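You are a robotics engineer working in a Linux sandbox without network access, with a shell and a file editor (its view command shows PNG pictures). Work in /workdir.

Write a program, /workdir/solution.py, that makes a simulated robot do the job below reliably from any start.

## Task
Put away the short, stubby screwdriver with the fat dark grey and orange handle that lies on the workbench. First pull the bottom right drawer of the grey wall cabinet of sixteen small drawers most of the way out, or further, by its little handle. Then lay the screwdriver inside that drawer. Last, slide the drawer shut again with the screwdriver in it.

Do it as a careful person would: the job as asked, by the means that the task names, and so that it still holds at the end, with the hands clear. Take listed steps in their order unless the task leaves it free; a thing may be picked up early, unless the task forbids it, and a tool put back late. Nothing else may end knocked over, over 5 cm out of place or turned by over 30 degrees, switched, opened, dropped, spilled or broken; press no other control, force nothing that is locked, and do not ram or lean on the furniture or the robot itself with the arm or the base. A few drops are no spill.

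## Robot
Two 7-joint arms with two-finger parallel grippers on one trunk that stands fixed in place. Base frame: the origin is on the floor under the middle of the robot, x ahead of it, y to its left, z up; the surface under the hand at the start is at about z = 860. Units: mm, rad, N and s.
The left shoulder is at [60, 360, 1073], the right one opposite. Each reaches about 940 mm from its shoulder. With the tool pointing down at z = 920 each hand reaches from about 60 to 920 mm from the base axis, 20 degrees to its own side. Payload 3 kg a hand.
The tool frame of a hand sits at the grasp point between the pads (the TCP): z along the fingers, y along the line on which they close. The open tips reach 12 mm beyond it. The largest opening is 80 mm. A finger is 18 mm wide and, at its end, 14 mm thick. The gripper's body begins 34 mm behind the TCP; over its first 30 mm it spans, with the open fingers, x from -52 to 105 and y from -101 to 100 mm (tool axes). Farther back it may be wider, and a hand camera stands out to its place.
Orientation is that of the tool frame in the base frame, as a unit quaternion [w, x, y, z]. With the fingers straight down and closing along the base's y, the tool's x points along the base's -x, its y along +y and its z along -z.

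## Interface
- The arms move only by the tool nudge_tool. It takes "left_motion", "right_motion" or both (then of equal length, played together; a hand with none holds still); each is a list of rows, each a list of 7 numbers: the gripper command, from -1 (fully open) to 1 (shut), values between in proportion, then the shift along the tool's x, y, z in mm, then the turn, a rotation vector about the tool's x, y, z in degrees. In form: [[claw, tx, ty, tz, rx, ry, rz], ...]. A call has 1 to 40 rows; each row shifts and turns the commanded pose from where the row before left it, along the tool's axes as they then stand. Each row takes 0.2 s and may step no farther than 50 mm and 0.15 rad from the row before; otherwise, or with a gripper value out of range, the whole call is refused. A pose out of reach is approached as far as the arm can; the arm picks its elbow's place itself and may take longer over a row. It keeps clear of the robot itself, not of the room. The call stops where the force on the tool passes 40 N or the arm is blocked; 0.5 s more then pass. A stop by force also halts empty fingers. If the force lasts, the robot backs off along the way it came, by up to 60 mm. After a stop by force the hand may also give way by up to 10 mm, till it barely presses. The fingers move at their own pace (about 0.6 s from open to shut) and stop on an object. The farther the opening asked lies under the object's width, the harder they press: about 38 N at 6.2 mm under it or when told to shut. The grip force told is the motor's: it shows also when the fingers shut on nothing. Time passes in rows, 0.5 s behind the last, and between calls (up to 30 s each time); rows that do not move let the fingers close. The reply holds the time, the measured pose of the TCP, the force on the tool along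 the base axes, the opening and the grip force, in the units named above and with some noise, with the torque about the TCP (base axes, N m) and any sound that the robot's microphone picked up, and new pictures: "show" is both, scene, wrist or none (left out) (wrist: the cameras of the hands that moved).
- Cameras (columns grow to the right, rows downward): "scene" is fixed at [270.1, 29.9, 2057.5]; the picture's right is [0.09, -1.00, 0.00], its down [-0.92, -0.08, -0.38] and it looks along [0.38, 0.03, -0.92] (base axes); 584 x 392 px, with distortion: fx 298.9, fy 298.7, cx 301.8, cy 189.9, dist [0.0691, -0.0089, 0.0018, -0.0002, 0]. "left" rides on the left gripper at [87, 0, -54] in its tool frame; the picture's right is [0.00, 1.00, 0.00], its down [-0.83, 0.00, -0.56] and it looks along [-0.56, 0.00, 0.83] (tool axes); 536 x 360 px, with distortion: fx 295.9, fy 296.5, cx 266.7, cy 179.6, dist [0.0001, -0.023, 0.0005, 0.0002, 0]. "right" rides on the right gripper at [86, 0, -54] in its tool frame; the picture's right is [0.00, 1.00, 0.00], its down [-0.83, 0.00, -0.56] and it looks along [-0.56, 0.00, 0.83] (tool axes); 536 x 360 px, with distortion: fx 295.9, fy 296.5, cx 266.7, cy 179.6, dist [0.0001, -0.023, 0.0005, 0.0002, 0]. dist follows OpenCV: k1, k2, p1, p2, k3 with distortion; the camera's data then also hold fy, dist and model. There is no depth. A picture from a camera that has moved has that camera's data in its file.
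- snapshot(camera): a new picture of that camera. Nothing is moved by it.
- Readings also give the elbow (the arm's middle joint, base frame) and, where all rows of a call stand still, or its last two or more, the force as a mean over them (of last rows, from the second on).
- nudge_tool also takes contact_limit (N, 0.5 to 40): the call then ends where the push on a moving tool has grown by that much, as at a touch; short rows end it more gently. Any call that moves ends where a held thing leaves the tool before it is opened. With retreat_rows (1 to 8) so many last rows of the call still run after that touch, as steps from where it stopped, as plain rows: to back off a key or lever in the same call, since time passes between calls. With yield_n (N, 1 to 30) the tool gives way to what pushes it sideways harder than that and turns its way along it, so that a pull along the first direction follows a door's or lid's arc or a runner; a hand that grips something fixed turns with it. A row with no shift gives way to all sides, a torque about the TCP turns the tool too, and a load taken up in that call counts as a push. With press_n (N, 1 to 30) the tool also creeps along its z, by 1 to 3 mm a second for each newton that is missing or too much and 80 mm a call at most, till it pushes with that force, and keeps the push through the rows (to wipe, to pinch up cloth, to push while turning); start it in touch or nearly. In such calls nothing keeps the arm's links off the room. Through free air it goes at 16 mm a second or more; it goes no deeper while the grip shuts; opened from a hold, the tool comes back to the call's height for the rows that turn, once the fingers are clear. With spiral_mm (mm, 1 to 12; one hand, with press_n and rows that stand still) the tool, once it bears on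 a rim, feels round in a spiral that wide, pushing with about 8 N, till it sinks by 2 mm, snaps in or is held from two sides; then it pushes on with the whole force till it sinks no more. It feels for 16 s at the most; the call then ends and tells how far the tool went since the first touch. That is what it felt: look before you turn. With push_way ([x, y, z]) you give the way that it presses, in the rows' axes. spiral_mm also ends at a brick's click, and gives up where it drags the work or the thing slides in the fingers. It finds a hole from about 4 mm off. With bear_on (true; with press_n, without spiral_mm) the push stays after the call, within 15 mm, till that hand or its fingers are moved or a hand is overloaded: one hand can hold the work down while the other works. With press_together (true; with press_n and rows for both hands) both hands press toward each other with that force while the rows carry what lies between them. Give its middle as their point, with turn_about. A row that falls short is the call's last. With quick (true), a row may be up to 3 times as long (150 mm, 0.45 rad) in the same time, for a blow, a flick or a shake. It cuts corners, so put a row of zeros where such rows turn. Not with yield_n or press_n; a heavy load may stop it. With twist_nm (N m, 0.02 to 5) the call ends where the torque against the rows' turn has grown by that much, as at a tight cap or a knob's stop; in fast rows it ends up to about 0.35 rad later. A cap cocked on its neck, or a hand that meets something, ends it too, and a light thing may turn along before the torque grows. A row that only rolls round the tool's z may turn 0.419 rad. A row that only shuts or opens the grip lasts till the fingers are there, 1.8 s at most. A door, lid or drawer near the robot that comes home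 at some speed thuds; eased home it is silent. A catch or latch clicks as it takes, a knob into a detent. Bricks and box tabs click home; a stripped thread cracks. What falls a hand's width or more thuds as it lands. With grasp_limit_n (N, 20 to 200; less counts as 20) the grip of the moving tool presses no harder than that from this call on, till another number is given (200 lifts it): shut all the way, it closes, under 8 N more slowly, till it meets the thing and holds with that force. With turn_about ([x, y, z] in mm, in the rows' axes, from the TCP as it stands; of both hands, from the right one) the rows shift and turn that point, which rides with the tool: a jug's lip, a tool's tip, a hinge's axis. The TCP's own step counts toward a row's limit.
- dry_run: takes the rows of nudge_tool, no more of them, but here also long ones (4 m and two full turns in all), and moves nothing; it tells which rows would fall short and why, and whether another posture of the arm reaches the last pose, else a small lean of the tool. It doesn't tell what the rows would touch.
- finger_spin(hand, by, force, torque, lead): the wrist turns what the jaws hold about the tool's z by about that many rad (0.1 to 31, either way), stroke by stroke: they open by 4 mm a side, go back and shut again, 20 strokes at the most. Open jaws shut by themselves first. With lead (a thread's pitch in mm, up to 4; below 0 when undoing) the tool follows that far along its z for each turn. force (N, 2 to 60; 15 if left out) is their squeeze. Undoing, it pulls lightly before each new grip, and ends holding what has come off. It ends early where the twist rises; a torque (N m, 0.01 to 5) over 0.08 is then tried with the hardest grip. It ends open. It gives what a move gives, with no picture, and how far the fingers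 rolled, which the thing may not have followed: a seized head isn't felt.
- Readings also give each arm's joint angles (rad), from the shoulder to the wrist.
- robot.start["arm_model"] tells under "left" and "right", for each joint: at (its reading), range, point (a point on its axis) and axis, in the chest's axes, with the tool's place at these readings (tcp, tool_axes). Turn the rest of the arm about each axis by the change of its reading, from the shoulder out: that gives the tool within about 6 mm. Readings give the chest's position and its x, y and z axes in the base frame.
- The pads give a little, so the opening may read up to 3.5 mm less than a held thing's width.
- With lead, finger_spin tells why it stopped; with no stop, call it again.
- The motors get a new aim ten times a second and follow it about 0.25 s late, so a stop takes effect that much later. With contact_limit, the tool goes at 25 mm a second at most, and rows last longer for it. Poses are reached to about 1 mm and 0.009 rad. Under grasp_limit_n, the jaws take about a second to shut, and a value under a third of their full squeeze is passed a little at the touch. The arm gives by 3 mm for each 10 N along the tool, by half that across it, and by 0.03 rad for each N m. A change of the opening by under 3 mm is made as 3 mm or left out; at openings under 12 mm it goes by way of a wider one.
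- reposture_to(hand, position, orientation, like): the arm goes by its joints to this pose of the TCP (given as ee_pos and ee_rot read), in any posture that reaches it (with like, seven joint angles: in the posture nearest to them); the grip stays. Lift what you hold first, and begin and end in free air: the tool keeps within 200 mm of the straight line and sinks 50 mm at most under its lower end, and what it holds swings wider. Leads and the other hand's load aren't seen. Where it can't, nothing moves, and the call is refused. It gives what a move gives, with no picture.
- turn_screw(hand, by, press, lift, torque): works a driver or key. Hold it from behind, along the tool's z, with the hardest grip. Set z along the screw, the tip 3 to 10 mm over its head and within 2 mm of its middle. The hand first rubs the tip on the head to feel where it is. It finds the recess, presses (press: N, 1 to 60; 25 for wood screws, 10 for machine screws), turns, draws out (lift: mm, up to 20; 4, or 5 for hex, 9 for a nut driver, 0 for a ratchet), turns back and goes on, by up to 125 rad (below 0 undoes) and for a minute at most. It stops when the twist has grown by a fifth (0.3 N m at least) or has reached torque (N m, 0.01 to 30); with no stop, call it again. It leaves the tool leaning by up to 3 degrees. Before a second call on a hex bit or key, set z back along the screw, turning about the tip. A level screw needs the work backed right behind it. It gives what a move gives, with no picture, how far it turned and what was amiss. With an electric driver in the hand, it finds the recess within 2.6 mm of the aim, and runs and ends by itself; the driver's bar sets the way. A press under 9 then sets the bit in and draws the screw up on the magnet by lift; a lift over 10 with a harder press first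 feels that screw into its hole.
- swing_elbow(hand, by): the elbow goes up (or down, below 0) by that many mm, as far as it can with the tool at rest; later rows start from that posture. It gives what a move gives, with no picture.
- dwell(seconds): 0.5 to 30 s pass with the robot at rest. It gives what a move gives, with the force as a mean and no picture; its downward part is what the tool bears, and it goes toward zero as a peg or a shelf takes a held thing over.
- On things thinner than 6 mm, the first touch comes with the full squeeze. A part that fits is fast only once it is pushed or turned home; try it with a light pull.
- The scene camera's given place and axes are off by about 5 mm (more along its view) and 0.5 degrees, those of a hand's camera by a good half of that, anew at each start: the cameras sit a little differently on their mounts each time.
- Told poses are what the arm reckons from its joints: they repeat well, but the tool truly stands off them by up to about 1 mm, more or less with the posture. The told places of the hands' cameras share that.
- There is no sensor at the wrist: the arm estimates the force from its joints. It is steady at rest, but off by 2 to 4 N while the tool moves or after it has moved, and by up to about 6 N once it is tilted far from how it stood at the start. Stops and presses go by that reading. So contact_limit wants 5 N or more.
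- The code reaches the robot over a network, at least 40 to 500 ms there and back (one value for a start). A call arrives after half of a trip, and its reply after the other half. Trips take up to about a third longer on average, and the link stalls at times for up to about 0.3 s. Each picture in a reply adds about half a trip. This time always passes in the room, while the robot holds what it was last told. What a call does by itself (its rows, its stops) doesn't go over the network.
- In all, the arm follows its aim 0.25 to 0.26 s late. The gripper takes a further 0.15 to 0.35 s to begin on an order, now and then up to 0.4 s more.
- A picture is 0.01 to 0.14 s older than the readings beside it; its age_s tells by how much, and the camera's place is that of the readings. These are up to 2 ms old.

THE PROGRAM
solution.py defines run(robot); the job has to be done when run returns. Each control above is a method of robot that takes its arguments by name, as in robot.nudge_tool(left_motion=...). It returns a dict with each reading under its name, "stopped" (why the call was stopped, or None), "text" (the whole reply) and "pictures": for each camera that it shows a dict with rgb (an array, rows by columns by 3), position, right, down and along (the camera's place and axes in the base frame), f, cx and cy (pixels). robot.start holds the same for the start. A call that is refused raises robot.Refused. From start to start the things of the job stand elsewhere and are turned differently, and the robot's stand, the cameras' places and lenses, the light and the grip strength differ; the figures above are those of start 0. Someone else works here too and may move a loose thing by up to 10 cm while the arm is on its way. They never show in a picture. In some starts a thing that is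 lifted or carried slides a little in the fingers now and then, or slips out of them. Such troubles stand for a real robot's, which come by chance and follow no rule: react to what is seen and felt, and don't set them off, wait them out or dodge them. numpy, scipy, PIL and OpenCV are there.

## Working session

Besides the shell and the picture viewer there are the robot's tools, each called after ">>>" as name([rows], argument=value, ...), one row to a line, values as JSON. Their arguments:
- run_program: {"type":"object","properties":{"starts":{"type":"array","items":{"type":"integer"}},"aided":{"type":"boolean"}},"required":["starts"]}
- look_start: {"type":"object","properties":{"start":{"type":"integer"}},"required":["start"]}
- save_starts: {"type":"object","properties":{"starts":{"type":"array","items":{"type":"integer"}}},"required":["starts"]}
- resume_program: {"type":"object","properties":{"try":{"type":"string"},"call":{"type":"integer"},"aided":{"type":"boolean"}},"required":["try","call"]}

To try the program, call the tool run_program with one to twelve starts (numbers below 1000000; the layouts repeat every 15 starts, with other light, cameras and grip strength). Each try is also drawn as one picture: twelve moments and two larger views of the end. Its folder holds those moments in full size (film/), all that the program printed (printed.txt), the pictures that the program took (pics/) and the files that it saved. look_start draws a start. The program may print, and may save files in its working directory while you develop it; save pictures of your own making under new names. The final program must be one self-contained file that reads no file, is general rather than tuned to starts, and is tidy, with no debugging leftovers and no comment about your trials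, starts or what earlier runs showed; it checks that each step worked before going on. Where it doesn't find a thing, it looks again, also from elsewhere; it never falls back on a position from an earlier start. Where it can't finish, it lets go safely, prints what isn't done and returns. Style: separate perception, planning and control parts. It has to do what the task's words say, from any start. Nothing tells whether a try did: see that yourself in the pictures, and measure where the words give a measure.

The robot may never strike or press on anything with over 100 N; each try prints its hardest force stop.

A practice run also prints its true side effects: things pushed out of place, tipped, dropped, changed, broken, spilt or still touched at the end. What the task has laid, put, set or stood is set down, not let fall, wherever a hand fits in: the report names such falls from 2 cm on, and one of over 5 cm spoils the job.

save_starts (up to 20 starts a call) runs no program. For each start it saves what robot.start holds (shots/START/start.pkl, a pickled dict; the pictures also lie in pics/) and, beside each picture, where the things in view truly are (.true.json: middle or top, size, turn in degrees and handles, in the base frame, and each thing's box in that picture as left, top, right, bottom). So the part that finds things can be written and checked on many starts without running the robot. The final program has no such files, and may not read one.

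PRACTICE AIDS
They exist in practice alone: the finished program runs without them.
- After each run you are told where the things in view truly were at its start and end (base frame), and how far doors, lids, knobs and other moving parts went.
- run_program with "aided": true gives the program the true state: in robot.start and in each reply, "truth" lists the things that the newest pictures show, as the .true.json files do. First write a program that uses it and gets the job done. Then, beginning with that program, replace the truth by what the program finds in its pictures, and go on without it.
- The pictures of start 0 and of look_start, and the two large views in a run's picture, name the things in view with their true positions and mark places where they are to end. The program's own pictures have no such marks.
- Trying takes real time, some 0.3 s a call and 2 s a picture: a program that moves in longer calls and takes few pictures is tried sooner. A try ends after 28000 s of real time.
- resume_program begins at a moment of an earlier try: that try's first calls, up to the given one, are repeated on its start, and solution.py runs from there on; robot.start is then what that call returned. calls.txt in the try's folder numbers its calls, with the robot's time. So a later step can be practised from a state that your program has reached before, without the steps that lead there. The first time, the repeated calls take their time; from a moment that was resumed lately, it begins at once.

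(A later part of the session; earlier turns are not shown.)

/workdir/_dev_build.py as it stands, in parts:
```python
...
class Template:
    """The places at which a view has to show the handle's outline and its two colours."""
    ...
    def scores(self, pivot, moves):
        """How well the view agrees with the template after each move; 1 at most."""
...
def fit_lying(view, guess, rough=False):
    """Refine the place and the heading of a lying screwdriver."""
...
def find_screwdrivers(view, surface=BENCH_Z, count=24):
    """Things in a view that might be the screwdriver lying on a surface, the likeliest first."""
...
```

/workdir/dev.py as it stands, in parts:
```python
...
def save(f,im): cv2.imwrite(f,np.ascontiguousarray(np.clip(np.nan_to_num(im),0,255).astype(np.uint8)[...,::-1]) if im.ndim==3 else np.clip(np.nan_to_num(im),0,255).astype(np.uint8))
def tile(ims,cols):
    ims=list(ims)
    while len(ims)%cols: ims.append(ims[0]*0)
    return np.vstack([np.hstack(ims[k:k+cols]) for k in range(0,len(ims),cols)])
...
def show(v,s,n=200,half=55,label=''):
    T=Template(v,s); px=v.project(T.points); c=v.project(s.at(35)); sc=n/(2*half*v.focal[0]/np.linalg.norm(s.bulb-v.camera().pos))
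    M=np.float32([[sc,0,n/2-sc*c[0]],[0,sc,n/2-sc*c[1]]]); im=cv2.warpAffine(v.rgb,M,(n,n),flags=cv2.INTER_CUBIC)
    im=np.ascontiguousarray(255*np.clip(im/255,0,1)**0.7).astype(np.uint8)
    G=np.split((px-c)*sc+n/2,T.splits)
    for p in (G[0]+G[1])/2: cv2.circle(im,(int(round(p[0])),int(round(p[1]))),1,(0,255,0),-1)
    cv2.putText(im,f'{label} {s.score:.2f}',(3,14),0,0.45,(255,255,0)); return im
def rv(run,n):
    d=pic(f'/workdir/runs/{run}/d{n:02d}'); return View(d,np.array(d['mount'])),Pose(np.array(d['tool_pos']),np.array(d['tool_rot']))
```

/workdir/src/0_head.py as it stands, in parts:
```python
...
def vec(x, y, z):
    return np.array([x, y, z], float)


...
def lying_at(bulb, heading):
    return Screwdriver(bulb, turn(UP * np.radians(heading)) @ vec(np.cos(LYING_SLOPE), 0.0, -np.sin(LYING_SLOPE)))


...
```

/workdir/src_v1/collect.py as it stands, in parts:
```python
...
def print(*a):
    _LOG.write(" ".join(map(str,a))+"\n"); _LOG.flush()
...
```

View /workdir/runs/011_start36/film.png

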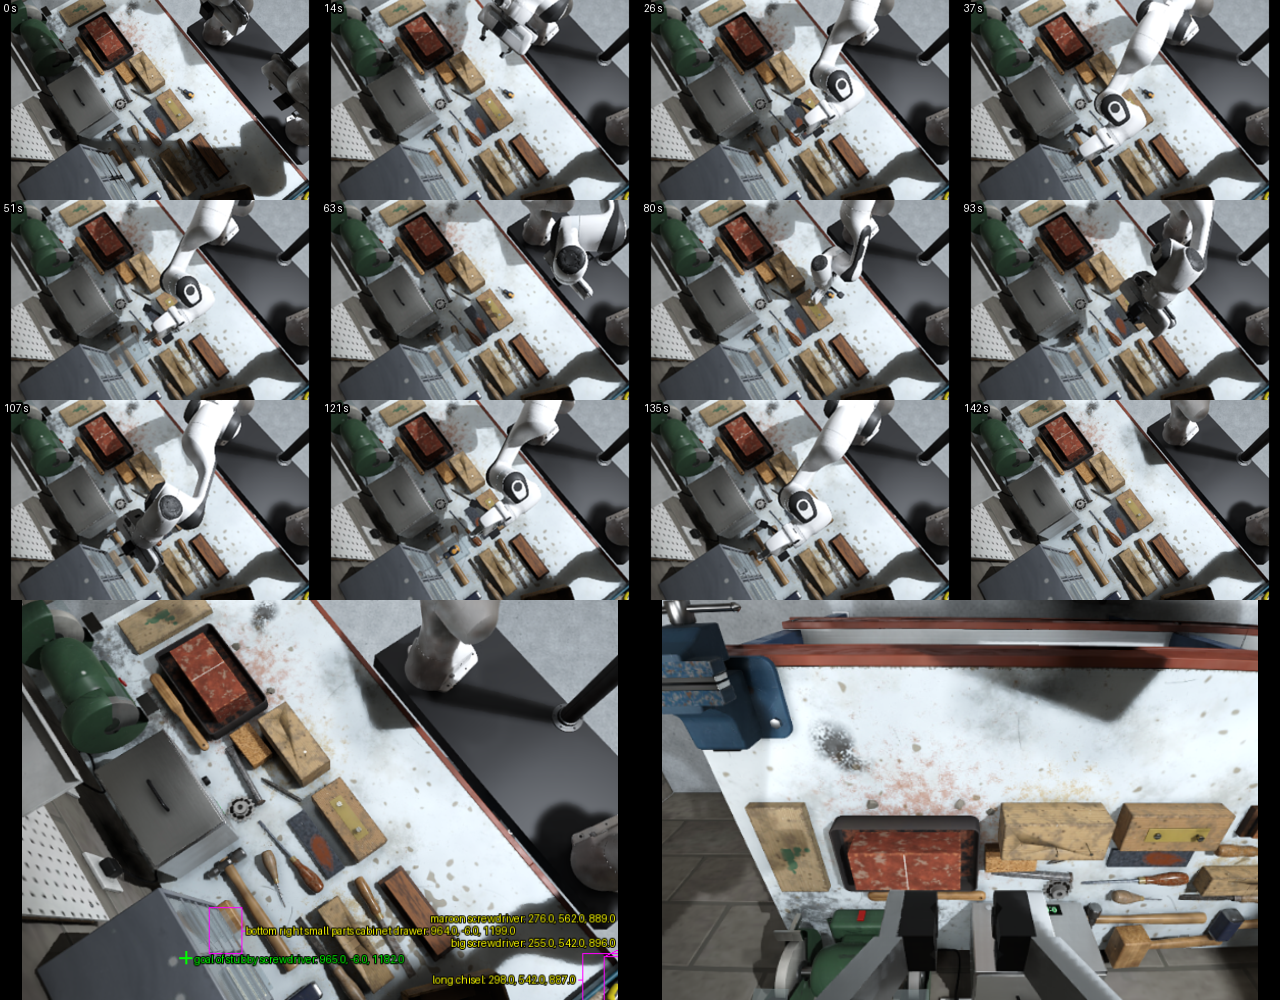

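```bash
cd /workdir && grep "# shut" runs/011_start42/log.txt; cat > t25.py <<'E'
from dev import *
v,tool=rv('011_start1001',8)
F=find_screwdrivers(v); G=fit_lying(v,lying_at(vec(342,124,875),21)); G2=fit_lying(v,G)
for f in F[:3]+[G,G2]: print(f.bulb,round(f.heading,1),round(f.score,2))
save('o.png',tile([show(v,f,330,60) for f in (F[0],G,G2)],3))
E
python3 t25.py
```

```text
   # shut 6.242203481932052e-05
[342.02 123.59 875.  ] 12.6 0.72
[341.14 123.4  875.  ] 14.4 0.71
[515.09  18.45 875.  ] -96.0 0.1
[341.42 123.47 875.  ] 21.8 0.68
[342.02 123.52 875.  ] 12.8 0.72
```

View /workdir/o.png

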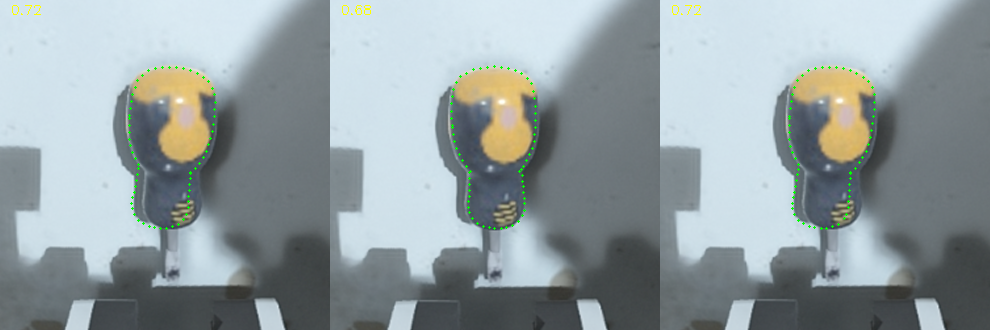

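>>> run_program(starts=[60,61,62,63,65,67,70,73,74,123456,654321,99999])

```text
start 60: the program ran to its end; ended at 141 s after 72 calls; force stops 0; side effects: none; picture: runs/012_start60/film.png
truly, at the start (base frame, mm): bottom right small parts cabinet drawer middle [964.0, -56.0, 1199.0], slid to 0.0 (shut 0.0, open 125.0); stubby screwdriver middle [448.0, 187.0, 872.0], turned -21.0 degrees; bottom right small parts cabinet drawer inside top [965.0, -56.0, 1182.0], turned -90.0 degrees
truly, at the end (base frame, mm): bottom right small parts cabinet drawer middle [964.0, -56.0, 1199.0], slid to -0.0 (shut 0.0, open 125.0); stubby screwdriver middle [957.0, -56.0, 1193.0], turned 0.0 degrees; big screwdriver middle [255.0, 492.0, 896.0], turned -172.0 degrees; oak chisel middle [288.0, 566.0, 901.0], turned 21.0 degrees; orange pliers middle [312.0, 594.0, 899.0], turned -155.0 degrees; maroon screwdriver middle [276.0, 512.0, 889.0], turned -172.0 degrees; orange pliers handle middle [294.0, 594.0, 898.0], turned to 0.0 degrees (shut 0.0, open 28.0); rusty bolster middle [312.0, 626.0, 906.0], turned 178.0 degrees; ash tool handle middle [165.0, 583.0, 890.0], turned -81.0 degrees; split chisel handle middle [215.0, 521.0, 884.0], turned 6.0 degrees; long chisel middle [298.0, 492.0, 887.0], turned 180.0 degrees; striped screwdriver middle [157.0, 707.0, 930.0], turned 175.0 degrees
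truly, parts that move: bottom right small parts cabinet drawer slides from 0 (shut) to 125 (open) mm: 0 at the start, 0 to 124.8 on the way, -0 at the end; right screw turns from -1080 (shut) to 0 (open) degrees: 0 at the start, 0 to 0 on the way, 0 at the end; left screw turns from -1080 (shut) to 0 (open) degrees: -1080 at the start, -1080 to -1080 on the way, -1080 at the end; second right small parts cabinet drawer slides from 0 (shut) to 125 (open) mm: 0 at the start, 0 to 0 on the way, 0 at the end; top right small parts cabinet drawer slides from 0 (shut) to 125 (open) mm: 0 at the start, 0 to 0 on the way, 0 at the end; third right small parts cabinet drawer slides from 0 (shut) to 125 (open) mm: 0 at the start, 0 to 0 on the way, 0 at the end; second third small parts cabinet drawer slides from 0 (shut) to 125 (open) mm: 0 at the start, 0 to 0 on the way, 0 at the end; top third small parts cabinet drawer slides from 0 (shut) to 125 (open) mm: 0 at the start, 0 to 0 on the way, 0 at the end
Done: the screwdriver is in the shut drawer.

start 61: the program ran to its end; ended at 149 s after 70 calls; force stops 0; side effects: none; picture: runs/012_start61/film.png
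truly, at the start (base frame, mm): bottom right small parts cabinet drawer middle [1014.0, 94.0, 1199.0], slid to 0.0 (shut 0.0, open 125.0); stubby screwdriver middle [437.0, 189.0, 872.0], turned 156.0 degrees
truly, at the end (base frame, mm): bottom right small parts cabinet drawer middle [1014.0, 94.0, 1199.0], slid to -0.0 (shut 0.0, open 125.0); stubby screwdriver middle [1006.0, 103.0, 1193.0], turned -3.0 degrees
truly, parts that move: bottom right small parts cabinet drawer slides from 0 (shut) to 125 (open) mm: 0 at the start, 0 to 124.8 on the way, -0 at the end; second third small parts cabinet drawer slides from 0 (shut) to 125 (open) mm: 0 at the start, 0 to 0 on the way, 0 at the end; top third small parts cabinet drawer slides from 0 (shut) to 125 (open) mm: 0 at the start, 0 to 0 on the way, 0 at the end; second second small parts cabinet drawer slides from 0 (shut) to 125 (open) mm: 0 at the start, 0 to 0 on the way, 0 at the end; top second small parts cabinet drawer slides from 0 (shut) to 125 (open) mm: 0 at the start, 0 to 0 on the way, 0 at the end; third third small parts cabinet drawer slides from 0 (shut) to 125 (open) mm: 0 at the start, 0 to 0 on the way, 0 at the end; third second small parts cabinet drawer slides from 0 (shut) to 125 (open) mm: 0 at the start, 0 to 0 on the way, 0 at the end; second right small parts cabinet drawer slides from 0 (shut) to 125 (open) mm: 0 at the start, 0 to 0 on the way, 0 at the end
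Done: the screwdriver is in the shut drawer.

start 62: the program ran to its end; ended at 145 s after 70 calls; force stops 0; side effects: none; picture: runs/012_start62/film.png
truly, at the start (base frame, mm): bottom right small parts cabinet drawer middle [964.0, 45.0, 1199.0], slid to 0.0 (shut 0.0, open 125.0); stubby screwdriver middle [303.0, 4.0, 872.0], turned 159.0 degrees; bottom right small parts cabinet drawer inside top [966.0, 45.0, 1182.0], turned -90.0 degrees
truly, at the end (base frame, mm): bottom right small parts cabinet drawer middle [964.0, 45.0, 1199.0], slid to -0.0 (shut 0.0, open 125.0); stubby screwdriver middle [959.0, 42.0, 1193.0], turned -1.0 degrees; big screwdriver middle [255.0, 592.0, 896.0], turned -172.0 degrees
truly, parts that move: bottom right small parts cabinet drawer slides from 0 (shut) to 125 (open) mm: 0 at the start, 0 to 124.8 on the way, -0 at the end; right screw turns from -1080 (shut) to 0 (open) degrees: 0 at the start, 0 to 0 on the way, 0 at the end; second third small parts cabinet drawer slides from 0 (shut) to 125 (open) mm: 0 at the start, 0 to 0 on the way, 0 at the end; top third small parts cabinet drawer slides from 0 (shut) to 125 (open) mm: 0 at the start, 0 to 0 on the way, 0 at the end; second second small parts cabinet drawer slides from 0 (shut) to 125 (open) mm: 0 at the start, 0 to 0 on the way, 0 at the end; top second small parts cabinet drawer slides from 0 (shut) to 125 (open) mm: 0 at the start, 0 to 0 on the way, 0 at the end; third third small parts cabinet drawer slides from 0 (shut) to 125 (open) mm: 0 at the start, 0 to 0 on the way, 0 at the end; third second small parts cabinet drawer slides from 0 (shut) to 125 (open) mm: 0 at the start, 0 to 0 on the way, 0 at the end
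Done: the screwdriver is in the shut drawer.

start 63: the program ran to its end; ended at 137 s after 72 calls; force stops 0; side effects: none; picture: runs/012_start63/film.png
truly, at the start (base frame, mm): bottom right small parts cabinet drawer middle [914.0, 94.0, 1199.0], slid to 0.0 (shut 0.0, open 125.0); stubby screwdriver middle [365.0, 255.0, 872.0], turned -15.0 degrees; bottom right small parts cabinet drawer inside top [916.0, 94.0, 1182.0], turned -90.0 degrees
truly, at the end (base frame, mm): bottom right small parts cabinet drawer middle [914.0, 94.0, 1199.0], slid to -0.0 (shut 0.0, open 125.0); stubby screwdriver middle [909.0, 94.0, 1193.0], turned 0.0 degrees; big screwdriver middle [205.0, 642.0, 896.0], turned -172.0 degrees
truly, parts that move: bottom right small parts cabinet drawer slides from 0 (shut) to 125 (open) mm: 0 at the start, 0 to 124.8 on the way, -0 at the end; second third small parts cabinet drawer slides from 0 (shut) to 125 (open) mm: 0 at the start, 0 to 0 on the way, 0 at the end; third third small parts cabinet drawer slides from 0 (shut) to 125 (open) mm: 0 at the start, 0 to 0 on the way, 0 at the end; top third small parts cabinet drawer slides from 0 (shut) to 125 (open) mm: 0 at the start, 0 to 0 on the way, 0 at the end; second second small parts cabinet drawer slides from 0 (shut) to 125 (open) mm: 0 at the start, 0 to 0 on the way, 0 at the end; third second small parts cabinet drawer slides from 0 (shut) to 125 (open) mm: 0 at the start, 0 to 0 on the way, 0 at the end; second right small parts cabinet drawer slides from 0 (shut) to 125 (open) mm: 0 at the start, 0 to 0 on the way, 0 at the end; third right small parts cabinet drawer slides from 0 (shut) to 125 (open) mm: 0 at the start, 0 to 0 on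 the way, 0 at the end
Done: the screwdriver is in the shut drawer.

start 65: the program ran to its end; ended at 184 s after 86 calls; force stops 0; side effects: none; picture: runs/012_start65/film.png
truly, at the start (base frame, mm): bottom right small parts cabinet drawer middle [964.0, 45.0, 1199.0], slid to 0.0 (shut 0.0, open 125.0); stubby screwdriver middle [310.0, -60.0, 872.0], turned 0.0 degrees
truly, at the end (base frame, mm): bottom right small parts cabinet drawer middle [964.0, 45.0, 1199.0], slid to -0.0 (shut 0.0, open 125.0); stubby screwdriver middle [958.0, 45.0, 1193.0], turned -4.0 degrees; bottom right small parts cabinet drawer inside top [966.0, 45.0, 1182.0], turned -90.0 degrees; big screwdriver middle [255.0, 592.0, 896.0], turned -172.0 degrees
truly, parts that move: bottom right small parts cabinet drawer slides from 0 (shut) to 125 (open) mm: 0 at the start, 0 to 124.8 on the way, -0 at the end; right screw turns from -1080 (shut) to 0 (open) degrees: 0 at the start, 0 to 0 on the way, 0 at the end; second third small parts cabinet drawer slides from 0 (shut) to 125 (open) mm: 0 at the start, 0 to 0 on the way, 0 at the end; top third small parts cabinet drawer slides from 0 (shut) to 125 (open) mm: 0 at the start, 0 to 0 on the way, 0 at the end; second second small parts cabinet drawer slides from 0 (shut) to 125 (open) mm: 0 at the start, 0 to 0 on the way, 0 at the end; top second small parts cabinet drawer slides from 0 (shut) to 125 (open) mm: 0 at the start, 0 to 0 on the way, 0 at the end; third third small parts cabinet drawer slides from 0 (shut) to 125 (open) mm: 0 at the start, 0 to 0 on the way, 0 at the end; third second small parts cabinet drawer slides from 0 (shut) to 125 (open) mm: 0 at the start, 0 to 0 on the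 way, 0 at the end
Done: the screwdriver is in the shut drawer.

start 67: the program ran to its end; ended at 138 s after 71 calls; force stops 0; side effects: none; picture: runs/012_start67/film.png
truly, at the start (base frame, mm): bottom right small parts cabinet drawer middle [964.0, 44.0, 1199.0], slid to 0.0 (shut 0.0, open 125.0); stubby screwdriver middle [391.0, -47.0, 872.0], turned -10.0 degrees; bottom right small parts cabinet drawer inside top [966.0, 44.0, 1182.0], turned -90.0 degrees
truly, at the end (base frame, mm): bottom right small parts cabinet drawer middle [964.0, 44.0, 1199.0], slid to -0.0 (shut 0.0, open 125.0); stubby screwdriver middle [957.0, 44.0, 1193.0], turned 0.0 degrees; big screwdriver middle [255.0, 592.0, 896.0], turned -172.0 degrees
truly, parts that move: bottom right small parts cabinet drawer slides from 0 (shut) to 125 (open) mm: 0 at the start, 0 to 124.8 on the way, -0 at the end; right screw turns from -1080 (shut) to 0 (open) degrees: 0 at the start, 0 to 0 on the way, 0 at the end; second third small parts cabinet drawer slides from 0 (shut) to 125 (open) mm: 0 at the start, 0 to 0 on the way, 0 at the end; top third small parts cabinet drawer slides from 0 (shut) to 125 (open) mm: 0 at the start, 0 to 0 on the way, 0 at the end; second second small parts cabinet drawer slides from 0 (shut) to 125 (open) mm: 0 at the start, 0 to 0 on the way, 0 at the end; top second small parts cabinet drawer slides from 0 (shut) to 125 (open) mm: 0 at the start, 0 to 0 on the way, 0 at the end; third third small parts cabinet drawer slides from 0 (shut) to 125 (open) mm: 0 at the start, 0 to 0 on the way, 0 at the end; third second small parts cabinet drawer slides from 0 (shut) to 125 (open) mm: 0 at the start, 0 to 0 on the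 way, 0 at the end
Done: the screwdriver is in the shut drawer.

start 70: the program ran to its end; ended at 159 s after 70 calls; force stops 0; side effects: none; picture: runs/012_start70/film.png
truly, at the start (base frame, mm): bottom right small parts cabinet drawer middle [964.0, 45.0, 1199.0], slid to 0.0 (shut 0.0, open 125.0); stubby screwdriver middle [373.0, -87.0, 872.0], turned 4.0 degrees; bottom right small parts cabinet drawer inside top [966.0, 45.0, 1182.0], turned -90.0 degrees
truly, at the end (base frame, mm): bottom right small parts cabinet drawer middle [964.0, 45.0, 1199.0], slid to -0.0 (shut 0.0, open 125.0); stubby screwdriver middle [958.0, 44.0, 1193.0], turned 0.0 degrees; bottom right small parts cabinet drawer inside top [966.0, 45.0, 1182.0], turned -90.0 degrees; big screwdriver middle [255.0, 592.0, 896.0], turned -172.0 degrees
truly, parts that move: bottom right small parts cabinet drawer slides from 0 (shut) to 125 (open) mm: 0 at the start, 0 to 124.8 on the way, -0 at the end; right screw turns from -1080 (shut) to 0 (open) degrees: 0 at the start, 0 to 0 on the way, 0 at the end; second third small parts cabinet drawer slides from 0 (shut) to 125 (open) mm: 0 at the start, 0 to 0 on the way, 0 at the end; top third small parts cabinet drawer slides from 0 (shut) to 125 (open) mm: 0 at the start, 0 to 0 on the way, 0 at the end; second second small parts cabinet drawer slides from 0 (shut) to 125 (open) mm: 0 at the start, 0 to 0 on the way, 0 at the end; third third small parts cabinet drawer slides from 0 (shut) to 125 (open) mm: 0 at the start, 0 to 0 on the way, 0 at the end; top second small parts cabinet drawer slides from 0 (shut) to 125 (open) mm: 0 at the start, 0 to 0 on the way, 0 at the end; third second small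 parts cabinet drawer slides from 0 (shut) to 125 (open) mm: 0 at the start, 0 to 0 on the way, 0 at the end
Done: the screwdriver is in the shut drawer.

start 73: the program ran to its end; ended at 151 s after 71 calls; force stops 0; side effects: none; picture: runs/012_start73/film.png
truly, at the start (base frame, mm): bottom right small parts cabinet drawer middle [964.0, -56.0, 1199.0], slid to 0.0 (shut 0.0, open 125.0); stubby screwdriver middle [349.0, 60.0, 872.0], turned 43.0 degrees
truly, at the end (base frame, mm): bottom right small parts cabinet drawer middle [964.0, -56.0, 1199.0], slid to -0.0 (shut 0.0, open 125.0); big screwdriver middle [255.0, 492.0, 896.0], turned -172.0 degrees; oak chisel middle [288.0, 566.0, 901.0], turned 21.0 degrees; orange pliers middle [312.0, 594.0, 899.0], turned -155.0 degrees; maroon screwdriver middle [276.0, 512.0, 889.0], turned -172.0 degrees; rusty bolster middle [312.0, 626.0, 906.0], turned 178.0 degrees; ash tool handle middle [165.0, 583.0, 890.0], turned -81.0 degrees; split chisel handle middle [215.0, 521.0, 884.0], turned 6.0 degrees; long chisel middle [298.0, 492.0, 887.0], turned 180.0 degrees
truly, parts that move: bottom right small parts cabinet drawer slides from 0 (shut) to 125 (open) mm: 0 at the start, 0 to 124.8 on the way, -0 at the end; right screw turns from -1080 (shut) to 0 (open) degrees: 0 at the start, 0 to 0 on the way, 0 at the end; left screw turns from -1080 (shut) to 0 (open) degrees: -1080 at the start, -1080 to -1080 on the way, -1080 at the end; second right small parts cabinet drawer slides from 0 (shut) to 125 (open) mm: 0 at the start, 0 to 0 on the way, 0 at the end; top right small parts cabinet drawer slides from 0 (shut) to 125 (open) mm: 0 at the start, 0 to 0 on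 the way, 0 at the end; third right small parts cabinet drawer slides from 0 (shut) to 125 (open) mm: 0 at the start, 0 to 0 on the way, 0 at the end; second third small parts cabinet drawer slides from 0 (shut) to 125 (open) mm: 0 at the start, 0 to 0 on the way, 0 at the end; top third small parts cabinet drawer slides from 0 (shut) to 125 (open) mm: 0 at the start, 0 to 0 on the way, 0 at the end
Done: the screwdriver is in the shut drawer.

start 74: the program ran to its end; ended at 154 s after 71 calls; force stops 0; side effects: none; picture: runs/012_start74/film.png
truly, at the start (base frame, mm): bottom right small parts cabinet drawer middle [964.0, -55.0, 1199.0], slid to 0.0 (shut 0.0, open 125.0); stubby screwdriver middle [352.0, -31.0, 872.0], turned -89.0 degrees; bottom right small parts cabinet drawer inside top [966.0, -55.0, 1182.0], turned -90.0 degrees
truly, at the end (base frame, mm): bottom right small parts cabinet drawer middle [964.0, -55.0, 1199.0], slid to -0.0 (shut 0.0, open 125.0); big screwdriver middle [255.0, 492.0, 896.0], turned -172.0 degrees; oak chisel middle [288.0, 566.0, 901.0], turned 21.0 degrees; orange pliers middle [311.0, 594.0, 899.0], turned -155.0 degrees; maroon screwdriver middle [276.0, 512.0, 889.0], turned -172.0 degrees; orange pliers handle middle [294.0, 594.0, 898.0], turned to 0.0 degrees (shut 0.0, open 28.0); rusty bolster middle [312.0, 626.0, 906.0], turned 178.0 degrees; ash tool handle middle [165.0, 583.0, 890.0], turned -81.0 degrees; split chisel handle middle [215.0, 521.0, 884.0], turned 6.0 degrees; long chisel middle [298.0, 492.0, 887.0], turned 180.0 degrees; striped screwdriver middle [157.0, 707.0, 930.0], turned 175.0 degrees
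truly, parts that move: bottom right small parts cabinet drawer slides from 0 (shut) to 125 (open) mm: 0 at the start, 0 to 124.8 on the way, -0 at the end; right screw turns from -1080 (shut) to 0 (open) degrees: 0 at the start, 0 to 0 on the way, 0 at the end; left screw turns from -1080 (shut) to 0 (open) degrees: -1080 at the start, -1080 to -1080 on the way, -1080 at the end; orange pliers handle turns from 0 (shut) to 28 (open) degrees: 0 at the start, 0 to 0 on the way, 0 at the end; second right small parts cabinet drawer slides from 0 (shut) to 125 (open) mm: 0 at the start, 0 to 0 on the way, 0 at the end; top right small parts cabinet drawer slides from 0 (shut) to 125 (open) mm: 0 at the start, 0 to 0 on the way, 0 at the end; third right small parts cabinet drawer slides from 0 (shut) to 125 (open) mm: 0 at the start, 0 to 0 on the way, 0 at the end; second third small parts cabinet drawer slides from 0 (shut) to 125 (open) mm: 0 at the start, 0 to 0 on the way, 0 at the end
Done: the screwdriver is in the shut drawer.

start 123456: the program ran to its end; ended at 140 s after 71 calls; force stops 0; side effects: none; picture: runs/012_start123456/film.png
truly, at the start (base frame, mm): bottom right small parts cabinet drawer middle [964.0, -6.0, 1199.0], slid to 0.0 (shut 0.0, open 125.0); stubby screwdriver middle [449.0, -140.0, 872.0], turned -72.0 degrees; bottom right small parts cabinet drawer inside top [965.0, -6.0, 1182.0], turned -90.0 degrees
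truly, at the end (base frame, mm): bottom right small parts cabinet drawer middle [964.0, -6.0, 1199.0], slid to -0.0 (shut 0.0, open 125.0); bottom right small parts cabinet drawer inside top [965.0, -6.0, 1182.0], turned -90.0 degrees
truly, parts that move: bottom right small parts cabinet drawer slides from 0 (shut) to 125 (open) mm: 0 at the start, 0 to 124.8 on the way, -0 at the end; right screw turns from -1080 (shut) to 0 (open) degrees: 0 at the start, 0 to 0 on the way, 0 at the end; left screw turns from -1080 (shut) to 0 (open) degrees: -1080 at the start, -1080 to -1080 on the way, -1080 at the end; second right small parts cabinet drawer slides from 0 (shut) to 125 (open) mm: 0 at the start, 0 to 0 on the way, 0 at the end; top right small parts cabinet drawer slides from 0 (shut) to 125 (open) mm: 0 at the start, 0 to 0 on the way, 0 at the end; third right small parts cabinet drawer slides from 0 (shut) to 125 (open) mm: 0 at the start, 0 to 0 on the way, 0 at the end; second third small parts cabinet drawer slides from 0 (shut) to 125 (open) mm: 0 at the start, 0 to 0 on the way, 0 at the end; top third small parts cabinet drawer slides from 0 (shut) to 125 (open) mm: 0 at the start, 0 to 0 on the way, 0 at the end
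Done: the screwdriver is in the shut drawer.

start 654321: the program ran to its end; ended at 155 s after 72 calls; force stops 0; side effects: none; picture: runs/012_start654321/film.png
truly, at the start (base frame, mm): bottom right small parts cabinet drawer middle [964.0, -5.0, 1199.0], slid to 0.0 (shut 0.0, open 125.0); stubby screwdriver middle [449.0, -139.0, 872.0], turned -72.0 degrees; bottom right small parts cabinet drawer inside top [966.0, -5.0, 1182.0], turned -90.0 degrees
truly, at the end (base frame, mm): bottom right small parts cabinet drawer middle [964.0, -5.0, 1199.0], slid to -0.0 (shut 0.0, open 125.0)
truly, parts that move: bottom right small parts cabinet drawer slides from 0 (shut) to 125 (open) mm: 0 at the start, 0 to 124.8 on the way, -0 at the end; right screw turns from -1080 (shut) to 0 (open) degrees: 0 at the start, 0 to 0 on the way, 0 at the end; left screw turns from -1080 (shut) to 0 (open) degrees: -1080 at the start, -1080 to -1080 on the way, -1080 at the end; second right small parts cabinet drawer slides from 0 (shut) to 125 (open) mm: 0 at the start, 0 to 0 on the way, 0 at the end; top right small parts cabinet drawer slides from 0 (shut) to 125 (open) mm: 0 at the start, 0 to 0 on the way, 0 at the end; third right small parts cabinet drawer slides from 0 (shut) to 125 (open) mm: 0 at the start, 0 to 0 on the way, 0 at the end; second third small parts cabinet drawer slides from 0 (shut) to 125 (open) mm: 0 at the start, 0 to 0 on the way, 0 at the end; top third small parts cabinet drawer slides from 0 (shut) to 125 (open) mm: 0 at the start, 0 to 0 on the way, 0 at the end
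Done: the screwdriver is in the shut drawer.

start 99999: the program ran to its end; ended at 364 s after 179 calls; force stops 0; side effects: tub was pushed out of place; picture: runs/012_start99999/film.png
truly, at the start (base frame, mm): bottom right small parts cabinet drawer middle [1014.0, 44.0, 1199.0], slid to 0.0 (shut 0.0, open 125.0); stubby screwdriver middle [320.0, -121.0, 872.0], turned -74.0 degrees
truly, at the end (base frame, mm): bottom right small parts cabinet drawer middle [1014.0, 44.0, 1199.0], slid to -0.0 (shut 0.0, open 125.0); stubby screwdriver middle [1017.0, 44.0, 1193.0], turned 0.0 degrees; bottom right small parts cabinet drawer inside top [1016.0, 44.0, 1182.0], turned -90.0 degrees; big screwdriver middle [319.0, 550.0, 896.0], turned -176.0 degrees
truly, parts that move: bottom right small parts cabinet drawer slides from 0 (shut) to 125 (open) mm: 0 at the start, 0 to 124.8 on the way, -0 at the end; right screw turns from -1080 (shut) to 0 (open) degrees: 0 at the start, 0 to 0 on the way, 0 at the end; second third small parts cabinet drawer slides from 0 (shut) to 125 (open) mm: 0 at the start, 0 to 0 on the way, 0 at the end; top third small parts cabinet drawer slides from 0 (shut) to 125 (open) mm: 0 at the start, 0 to 0 on the way, 0 at the end; second second small parts cabinet drawer slides from 0 (shut) to 125 (open) mm: 0 at the start, 0 to 0 on the way, 0 at the end; third third small parts cabinet drawer slides from 0 (shut) to 125 (open) mm: 0 at the start, 0 to 0 on the way, 0 at the end; top second small parts cabinet drawer slides from 0 (shut) to 125 (open) mm: 0 at the start, 0 to 0 on the way, 0 at the end; third second small parts cabinet drawer slides from 0 (shut) to 125 (open) mm: 0 at the start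, 0 to 0 on the way, 0 at the end
Done: the screwdriver is in the shut drawer.
```

```bash
cd /workdir && ./ev.sh runs/012_start65 runs/012_start99999; ./ev.sh runs/012_* | grep -o "^[0-9]*:\|h([^)]*)" | tr '\n' ' ' | sed 's/ \([0-9]*:\)/\n\1/g' | grep -v "^65\|^99999"; awk '/# search/{p=1} p' runs/012_start99999/log.txt | grep -v picture | sed -E 's/array//g; s/ +/ /g; s/err=.*F=/F=/' | cut -c1-130 | sed -n 1,75p
```

```text
65: pu124.80 se(279,-60,-1,0.81) si(279,-60,1,0.81) si(279,-59,1,0.85) dn-0.4 pin(0.71,10.4) se(280,-61,-1,0.80) si(280,-60,2,0.80) si(280,-60,2,0.87) dn-0.7 pin(0.68,1.5) h(w21 32,6,-3° 0.94) d(30,-3) h(w21 30,9,-6° 0.91) d(30,-5) h(w21 31,8,-7° 0.93) d(30,-4) low2.8 or0.32 sh-3.20 or0.32
99999: pu124.70 se(312,-92,-75,0.77) si(312,-91,-76,0.71) si(312,-91,-76,0.76) dn-0.3 pin(0.69,9.1) se(312,-92,-78,0.76) si(311,-91,-77,0.71) si(311,-91,-79,0.72) dn-0.1 pin(0.67,10.5) se(312,-91,-80,0.71) si(311,-91,-79,0.72) si(311,-90,-80,0.70) dn-0.5 pin(0.74,10.2) se(311,-91,-81,0.72) si(311,-90,-81,0.75) si(310,-90,-82,0.69) dn-0.3 pin(0.61,10.6) se(307,-90,-77,0.71) si(308,-90,-79,0.71) si(308,-90,-81,0.67) dn-0.1 pin(0.69,9.2) se(306,-90,-78,0.72) si(309,-90,-83,0.72) si(309,-90,-81,0.72) dn0.2 pin(0.79,10.0) se(389,633,174,0.83) si(365,600,145,0.64) si(362,650,-175,0.65) si(391,535,-166,0.66) si(353,652,121,0.64) NO SIGHT se(308,-84,-67,0.81) si(308,-90,-79,0.71) si(310,-90,-80,0.74) dn-1.0 pin(0.78,4.2) h(w21 30,-5,13° 0.86) d(48,10) h(w21 31,-6,12° 0.86) d(48,10) h(w21 31,-6,13° 0.90) d(48,10) low-0.2 or0.34 sh-0.20 or0.35
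123456: h(w21 31,6,-6° 0.95) h(w21 34,6,-3° 0.91) h(w21 34,5,-5° 0.94)
60: h(w22 32,4,-2° 0.90) h(w22 33,3,-3° 0.93) h(w22 33,3,-3° 0.93)
61: h(w22 30,8,-9° 0.92) h(w22 31,10,-11° 0.91) h(w22 31,10,-10° 0.91)
62: h(w22 30,6,-5° 0.89) h(w22 29,10,-8° 0.92) h(w22 30,9,-6° 0.92)
63: h(w21 28,9,-7° 0.90) h(w21 32,6,-5° 0.91) h(w21 32,6,-5° 0.93)
67: h(w21 32,4,-1° 0.94) h(w21 31,5,-2° 0.92) h(w21 31,5,-1° 0.92)
70: h(w22 33,4,-2° 0.94) h(w22 33,4,-1° 0.93) h(w22 33,4,-1° 0.93)
73: h(w21 33,3,-1° 0.90) h(w21 34,3,-2° 0.93) h(w21 34,3,-1° 0.94)
74: h(w22 32,3,-3° 0.97) h(w22 34,3,-1° 0.94) h(w22 35,2,-1° 0.95)
 # search [312.31 -91.63 875. ] -75 0.77
t=70.7 l travel -> True at=[ 320.5 -123.3 1045.1] F=[0.0, -0.9, 1.3] w=17.7 
 # sight [311.66 -90.73 875. ] -76 0.71
t=73.9 l move -> True at=[ 318.9 -122.3 950.5] F=[1.2, -1.1, 2.2] w=17.7 
 # sight [311.51 -90.6 875. ] -76 0.76
t=75.9 l jaws -> 41.9 at=[ 318.7 -122.2 950.3] F=[0.9, -1.2, 2.0] w=41.9 
t=76.9 l move -> True at=[ 318.7 -122.2 950.3] F=[0.8, -1.2, 2.0] w=41.9 
t=78.8 l move -> True at=[ 318.9 -121.9 920.6] F=[-0.2, 0.7, 2.5] w=41.9 
t=83.5 l move -> True at=[ 319.1 -120.8 879.2] F=[1.2, 0.8, 0.9] w=41.9 
t=85.7 l move -> True at=[ 318.4 -121. 874.8] F=[0.3, 0.8, 0.0] w=41.9 
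 # down [-0.94 1.2 -0.31]
t=87.5 l jaws -> 21.4 at=[ 318.4 -121.1 875. ] F=[0.3, 0.9, -0.4] w=21.4 
 # pinched 0.6930050253868103 9.105839715223537
t=89.1 l jaws -> 42.5 at=[ 318.4 -121.1 874.9] F=[0.1, 0.8, -0.6] w=42.5 
t=90.4 l move -> True at=[ 318.6 -121.3 889.1] F=[0.6, -1.0, 1.2] w=42.5 
t=93.5 l move -> True at=[ 319. -120.6 1090.1] F=[-1.7, -0.1, 1.0] w=42.5 
t=95.9 l travel -> True at=[ 329.6 -19.8 1249.8] F=[1.8, 0.2, -0.1] w=42.5 
 # search [311.75 -91.78 875. ] -78 0.76
t=99.9 l travel -> True at=[ 318.8 -124.1 1045.4] F=[1.1, 0.7, 1.0] w=42.5 
 # sight [311.33 -90.68 875. ] -77 0.71
t=103.0 l move -> True at=[ 318.9 -122.8 950.4] F=[2.4, -0.2, 0.2] w=42.5 
 # sight [311.17 -90.64 875. ] -79 0.72
t=104.5 l jaws -> 42.5 at=[ 318.9 -122.8 950.6] F=[2.4, -0.1, 0.1] w=42.5 
t=105.5 l move -> True at=[ 317.8 -122.3 950.3] F=[1.0, -1.4, 0.6] w=42.5 
t=107.4 l move -> True at=[ 317.7 -123. 920.8] F=[-0.4, -0.3, 2.3] w=42.5 
t=112.1 l move -> True at=[ 317.6 -123.9 881.1] F=[-0.8, 1.4, 0.6] w=42.5 
t=114.3 l move -> True at=[ 317.6 -124.4 875.4] F=[-0.1, 0.9, 1.7] w=42.5 
 # down [-0.02 -1.47 -0.12]
t=116.1 l jaws -> 21.4 at=[ 317.6 -124.3 875.4] F=[0.4, 1.3, 1.8] w=21.4 
 # pinched 0.6686379909515381 10.469141352066703
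t=117.8 l jaws -> 42.5 at=[ 317.6 -124.3 875.4] F=[0.2, 1.3, 1.7] w=42.5 
t=119.2 l move -> True at=[ 317.9 -123.9 890.8] F=[0.6, -0.1, -0.5] w=42.5 
t=122.3 l move -> True at=[ 317.8 -123.8 1090.1] F=[1.6, -0.2, 2.4] w=42.5 
t=124.7 l travel -> True at=[ 329.9 -19.3 1249.9] F=[1.8, -1.4, 3.1] w=42.5 
 # search [311.51 -91.35 875. ] -80 0.71
t=128.9 l travel -> True at=[ 317.3 -123.4 1044.7] F=[-0.2, 0.0, 0.4] w=42.5 
 # sight [310.69 -90.94 875. ] -79 0.72
t=132.3 l move -> True at=[ 317.1 -122.5 949.4] F=[-0.8, 1.5, 1.9] w=42.5 
 # sight [310.65 -90.41 875. ] -80 0.7
t=134.2 l jaws -> 42.5 at=[ 317.1 -122.5 949.6] F=[-0.8, 1.4, 1.8] w=42.5 
t=135.2 l move -> True at=[ 316.1 -122.6 949.7] F=[1.1, 1.5, 1.4] w=42.5 
t=137.1 l move -> True at=[ 316.5 -121.7 919. ] F=[0.7, 1.0, 0.2] w=42.5 
t=141.8 l move -> True at=[ 316.1 -122.4 879.1] F=[1.2, 0.1, 1.7] w=42.5 
t=143.9 l move -> True at=[ 315.9 -122.5 874.1] F=[0.5, 1.5, 1.2] w=42.5 
 # down [-0.39 -0.34 -0.54]
t=145.3 l jaws -> 21.4 at=[ 315.9 -122.5 874.2] F=[0.7, 1.2, 0.9] w=21.4 
 # pinched 0.7398176193237305 10.177427141640177
t=146.8 l jaws -> 42.5 at=[ 315.9 -122.5 874.2] F=[0.7, 1.4, 0.8] w=42.5 
t=148.1 l move -> True at=[ 316.1 -122.4 889.1] F=[0.3, 0.0, 0.3] w=42.5 
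t=151.3 l move -> True at=[ 316.8 -122.6 1089.4] F=[2.5, 1.2, 1.6] w=42.5 
t=153.7 l travel -> True at=[ 329.6 -20.2 1250.1] F=[1.3, 1.6, 2.6] w=42.5 
 # search [311.15 -91.25 875. ] -81 0.72
t=157.9 l travel -> True at=[ 316.6 -124.6 1046.1] F=[0.7, 0.1, 0.9] w=42.5 
 # sight [310.6 -90. 875. ] -81 0.75
t=161.1 l move -> True at=[ 315.8 -123.1 950.5] F=[-1.6, -0.3, 0.9] w=42.5 
 # sight [310.15 -90.09 875. ] -82 0.69
t=162.5 l jaws -> 42.5 at=[ 315.6 -123.2 950.9] F=[-1.7, -0.2, 0.8] w=42.5 
t=163.4 l move -> True at=[ 314.8 -123.1 950.9] F=[-0.4, 0.3, 2.1] w=42.5 
t=165.4 l move -> True at=[ 314.4 -123.7 920.9] F=[0.5, 2.4, 0.5] w=42.5 
t=170.1 l move -> True at=[ 315. -122.3 880.8] F=[1.3, -0.4, 1.0] w=42.5 
t=172.3 l move -> True at=[ 315.1 -122.5 875.7] F=[0.9, -0.2, 3.2] w=42.5 
 # down [ 0.23 0.83 -0.3 ]
t=174.1 l jaws -> 21.4 at=[ 314.5 -122.2 875.2] F=[0.8, -0.5, 2.4] w=21.4 
 # pinched 0.6101542711257935 10.556061076596155
t=175.8 l jaws -> 42.5 at=[ 314.5 -122.3 875.2] F=[0.7, -0.6, 2.3] w=42.5 
t=177.2 l move -> True at=[ 314.9 -122. 890.4] F=[-2.3, -0.7, -1.9] w=42.5 
t=180.3 l move -> True at=[ 314.9 -121.7 1090. ] F=[-0.8, 0.6, 0.5] w=42.5 
t=182.8 l travel -> True at=[ 329.7 -20. 1249.4] F=[3.0, 1.8, -1.3] w=42.5 
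 # search [306.51 -90.27 875. ] -77 0.71
t=186.9 l travel -> True at=[ 313.1 -121.2 1043.8] F=[0.6, -1.7, 1.9] w=42.5 
 # sight [308.06 -90.37 875. ] -79 0.71
t=190.3 l move -> True at=[ 314.9 -121.4 949. ] F=[0.9, 0.6, 1.3] w=42.5 
 # sight [308.5 -89.83 875. ] -81 0.67
t=192.0 l jaws -> 42.5 at=[ 314.9 -121.5 949.2] F=[0.8, 0.5, 1.0] w=42.5 
t=193.0 l move -> True at=[ 313.9 -121.2 949. ] F=[0.7, 0.4, 1.1] w=42.5 
```

View /workdir/runs/012_start99999/film.png

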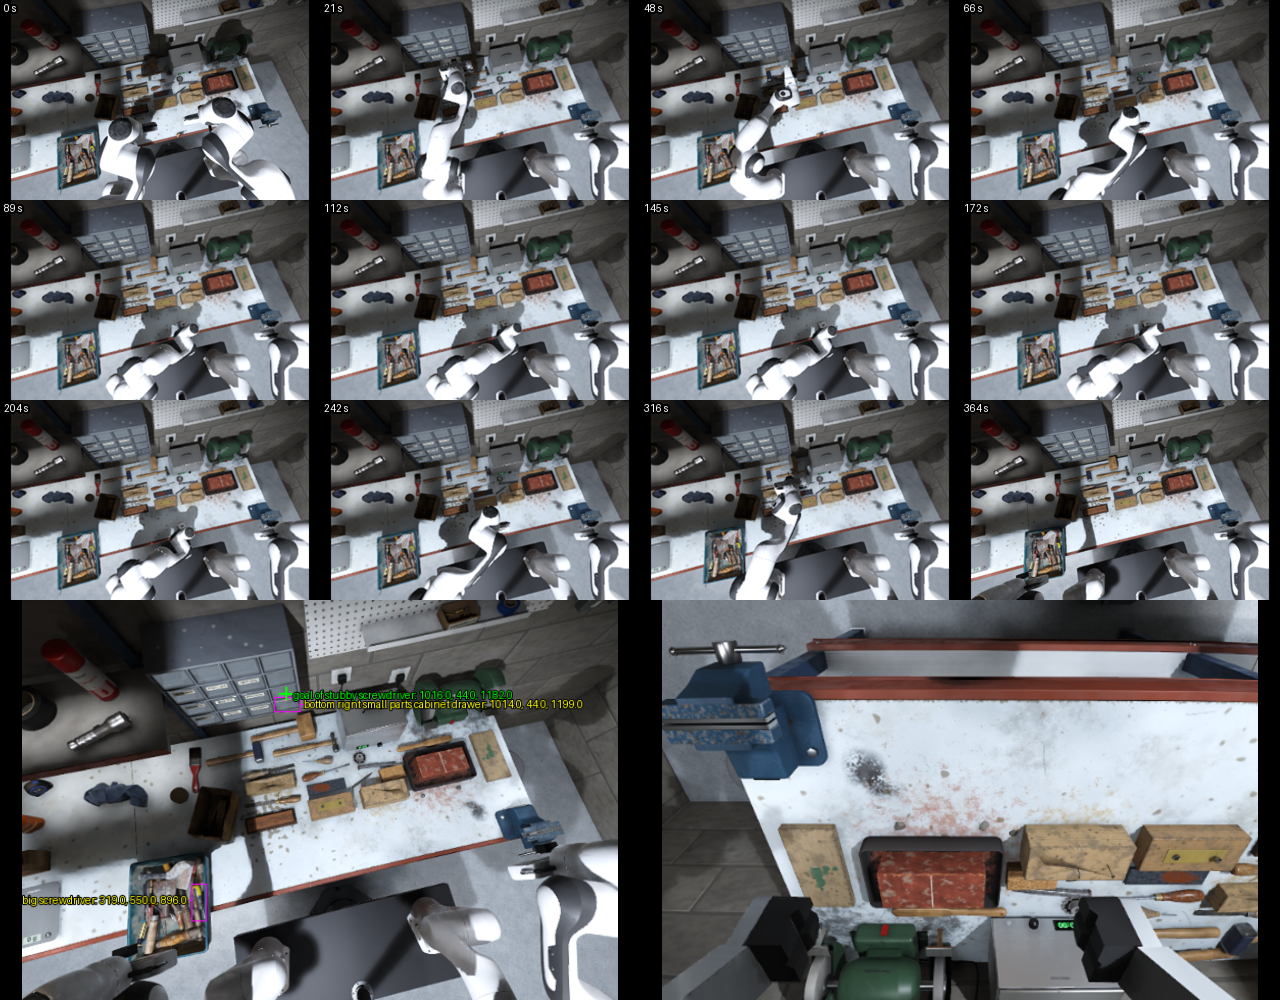

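```bash
cd /workdir && grep -n "picture\|# pinched\|# search\|sight" runs/012_start99999/log.txt | awk '/picture/{printf "%s ", $4; next} {print $3,$4,$5,$6,$7,$8,$9,$10}' | sed -n 24,36p | cut -c1-100; awk '/# search \[389/{p=1} p' runs/012_start99999/log.txt | grep -v "picture\|#" | sed -E 's/ +/ /g; s/err=.*F=/F=/' | head -8 | cut -c1-130; cat > t26.py <<'E'
from dev import *
ims=[]
for run,n,G in (('012_start99999',9,lying_at(vec(311.5,-90.6,875),-76)),('012_start65',9,lying_at(vec(279,-59,875),1))):
    v,tool=rv(run,n); f=fit_lying(v,G); G.score=Template(v,G).scores(G.bulb,np.zeros((1,6)))[0]
    print(G.bulb,f.bulb,f.heading,f.score,G.score)
    ims+=[show(v,G,300,45),show(v,f,300,45)]
A=tile(ims,4)
B=np.hstack([cv2.resize(rv('012_start99999',n)[0].rgb,(600,403)) for n in (30,31)]).astype(np.uint8)
save('o.png',np.vstack([A,B]))
E
python3 t26.py
```

```text
d29 pinched 0.7897843718528748 10.022102095858815     
d30 d31 search [389.38 632.7 875. ] 174 0.83 
d32 sight [365.44 600.22 875. ] 145 0.64 
d33 sight [361.98 649.85 875. ] -175 0.65 
d34 sight [391.15 534.86 875. ] -166 0.66 
d35 sight [353.46 651.96 875. ] 121 0.64 
d36 no sight      
search [307.87 -83.99 875. ] -67 0.81 
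d37 sight [308.1 -90.02 875. ] -79 0.71 
d38 sight [310.2 -90.16 875. ] -80 0.74 
d39 pinched 0.78331059217453 4.207289303588003     
d40 d41 d42 d43 d44 
t=252.0 l travel -> True at=[ 358.3 635.9 1044.5] F=[2.5, 1.8, 1.9] w=42.5 
t=259.9 l travel -> True at=[ 339.8 618.3 1044.2] F=[1.7, 0.1, 1.5] w=42.5 
t=268.9 l travel -> True at=[ 329.7 647. 1045. ] F=[1.3, 0.9, -1.5] w=42.5 
t=272.6 l travel -> True at=[ 360.7 527.4 1044.7] F=[0.9, 1.2, 2.1] w=42.5 
t=281.3 l travel -> True at=[ 337.6 678.5 1044.6] F=[2.4, 2.1, 2.0] w=42.5 
t=286.6 l travel -> True at=[ 320.2 -113. 1044.5] F=[2.7, 0.9, -0.2] w=42.5 
t=290.3 l move -> True at=[ 314.3 -121. 949.9] F=[0.1, -0.3, 2.6] w=42.5 
t=292.4 l jaws -> 42.5 at=[ 314.6 -120.8 949.9] F=[-0.3, -0.4, 2.3] w=42.5 
[311.5 -90.6 875. ] [313.96 -88.34 875.  ] -65.28803187607868 0.6929337382316589 0.42633438
[279. -59. 875.] [279.2  -58.44 875.  ] 18.579546024967264 0.708219051361084 0.5414225
```

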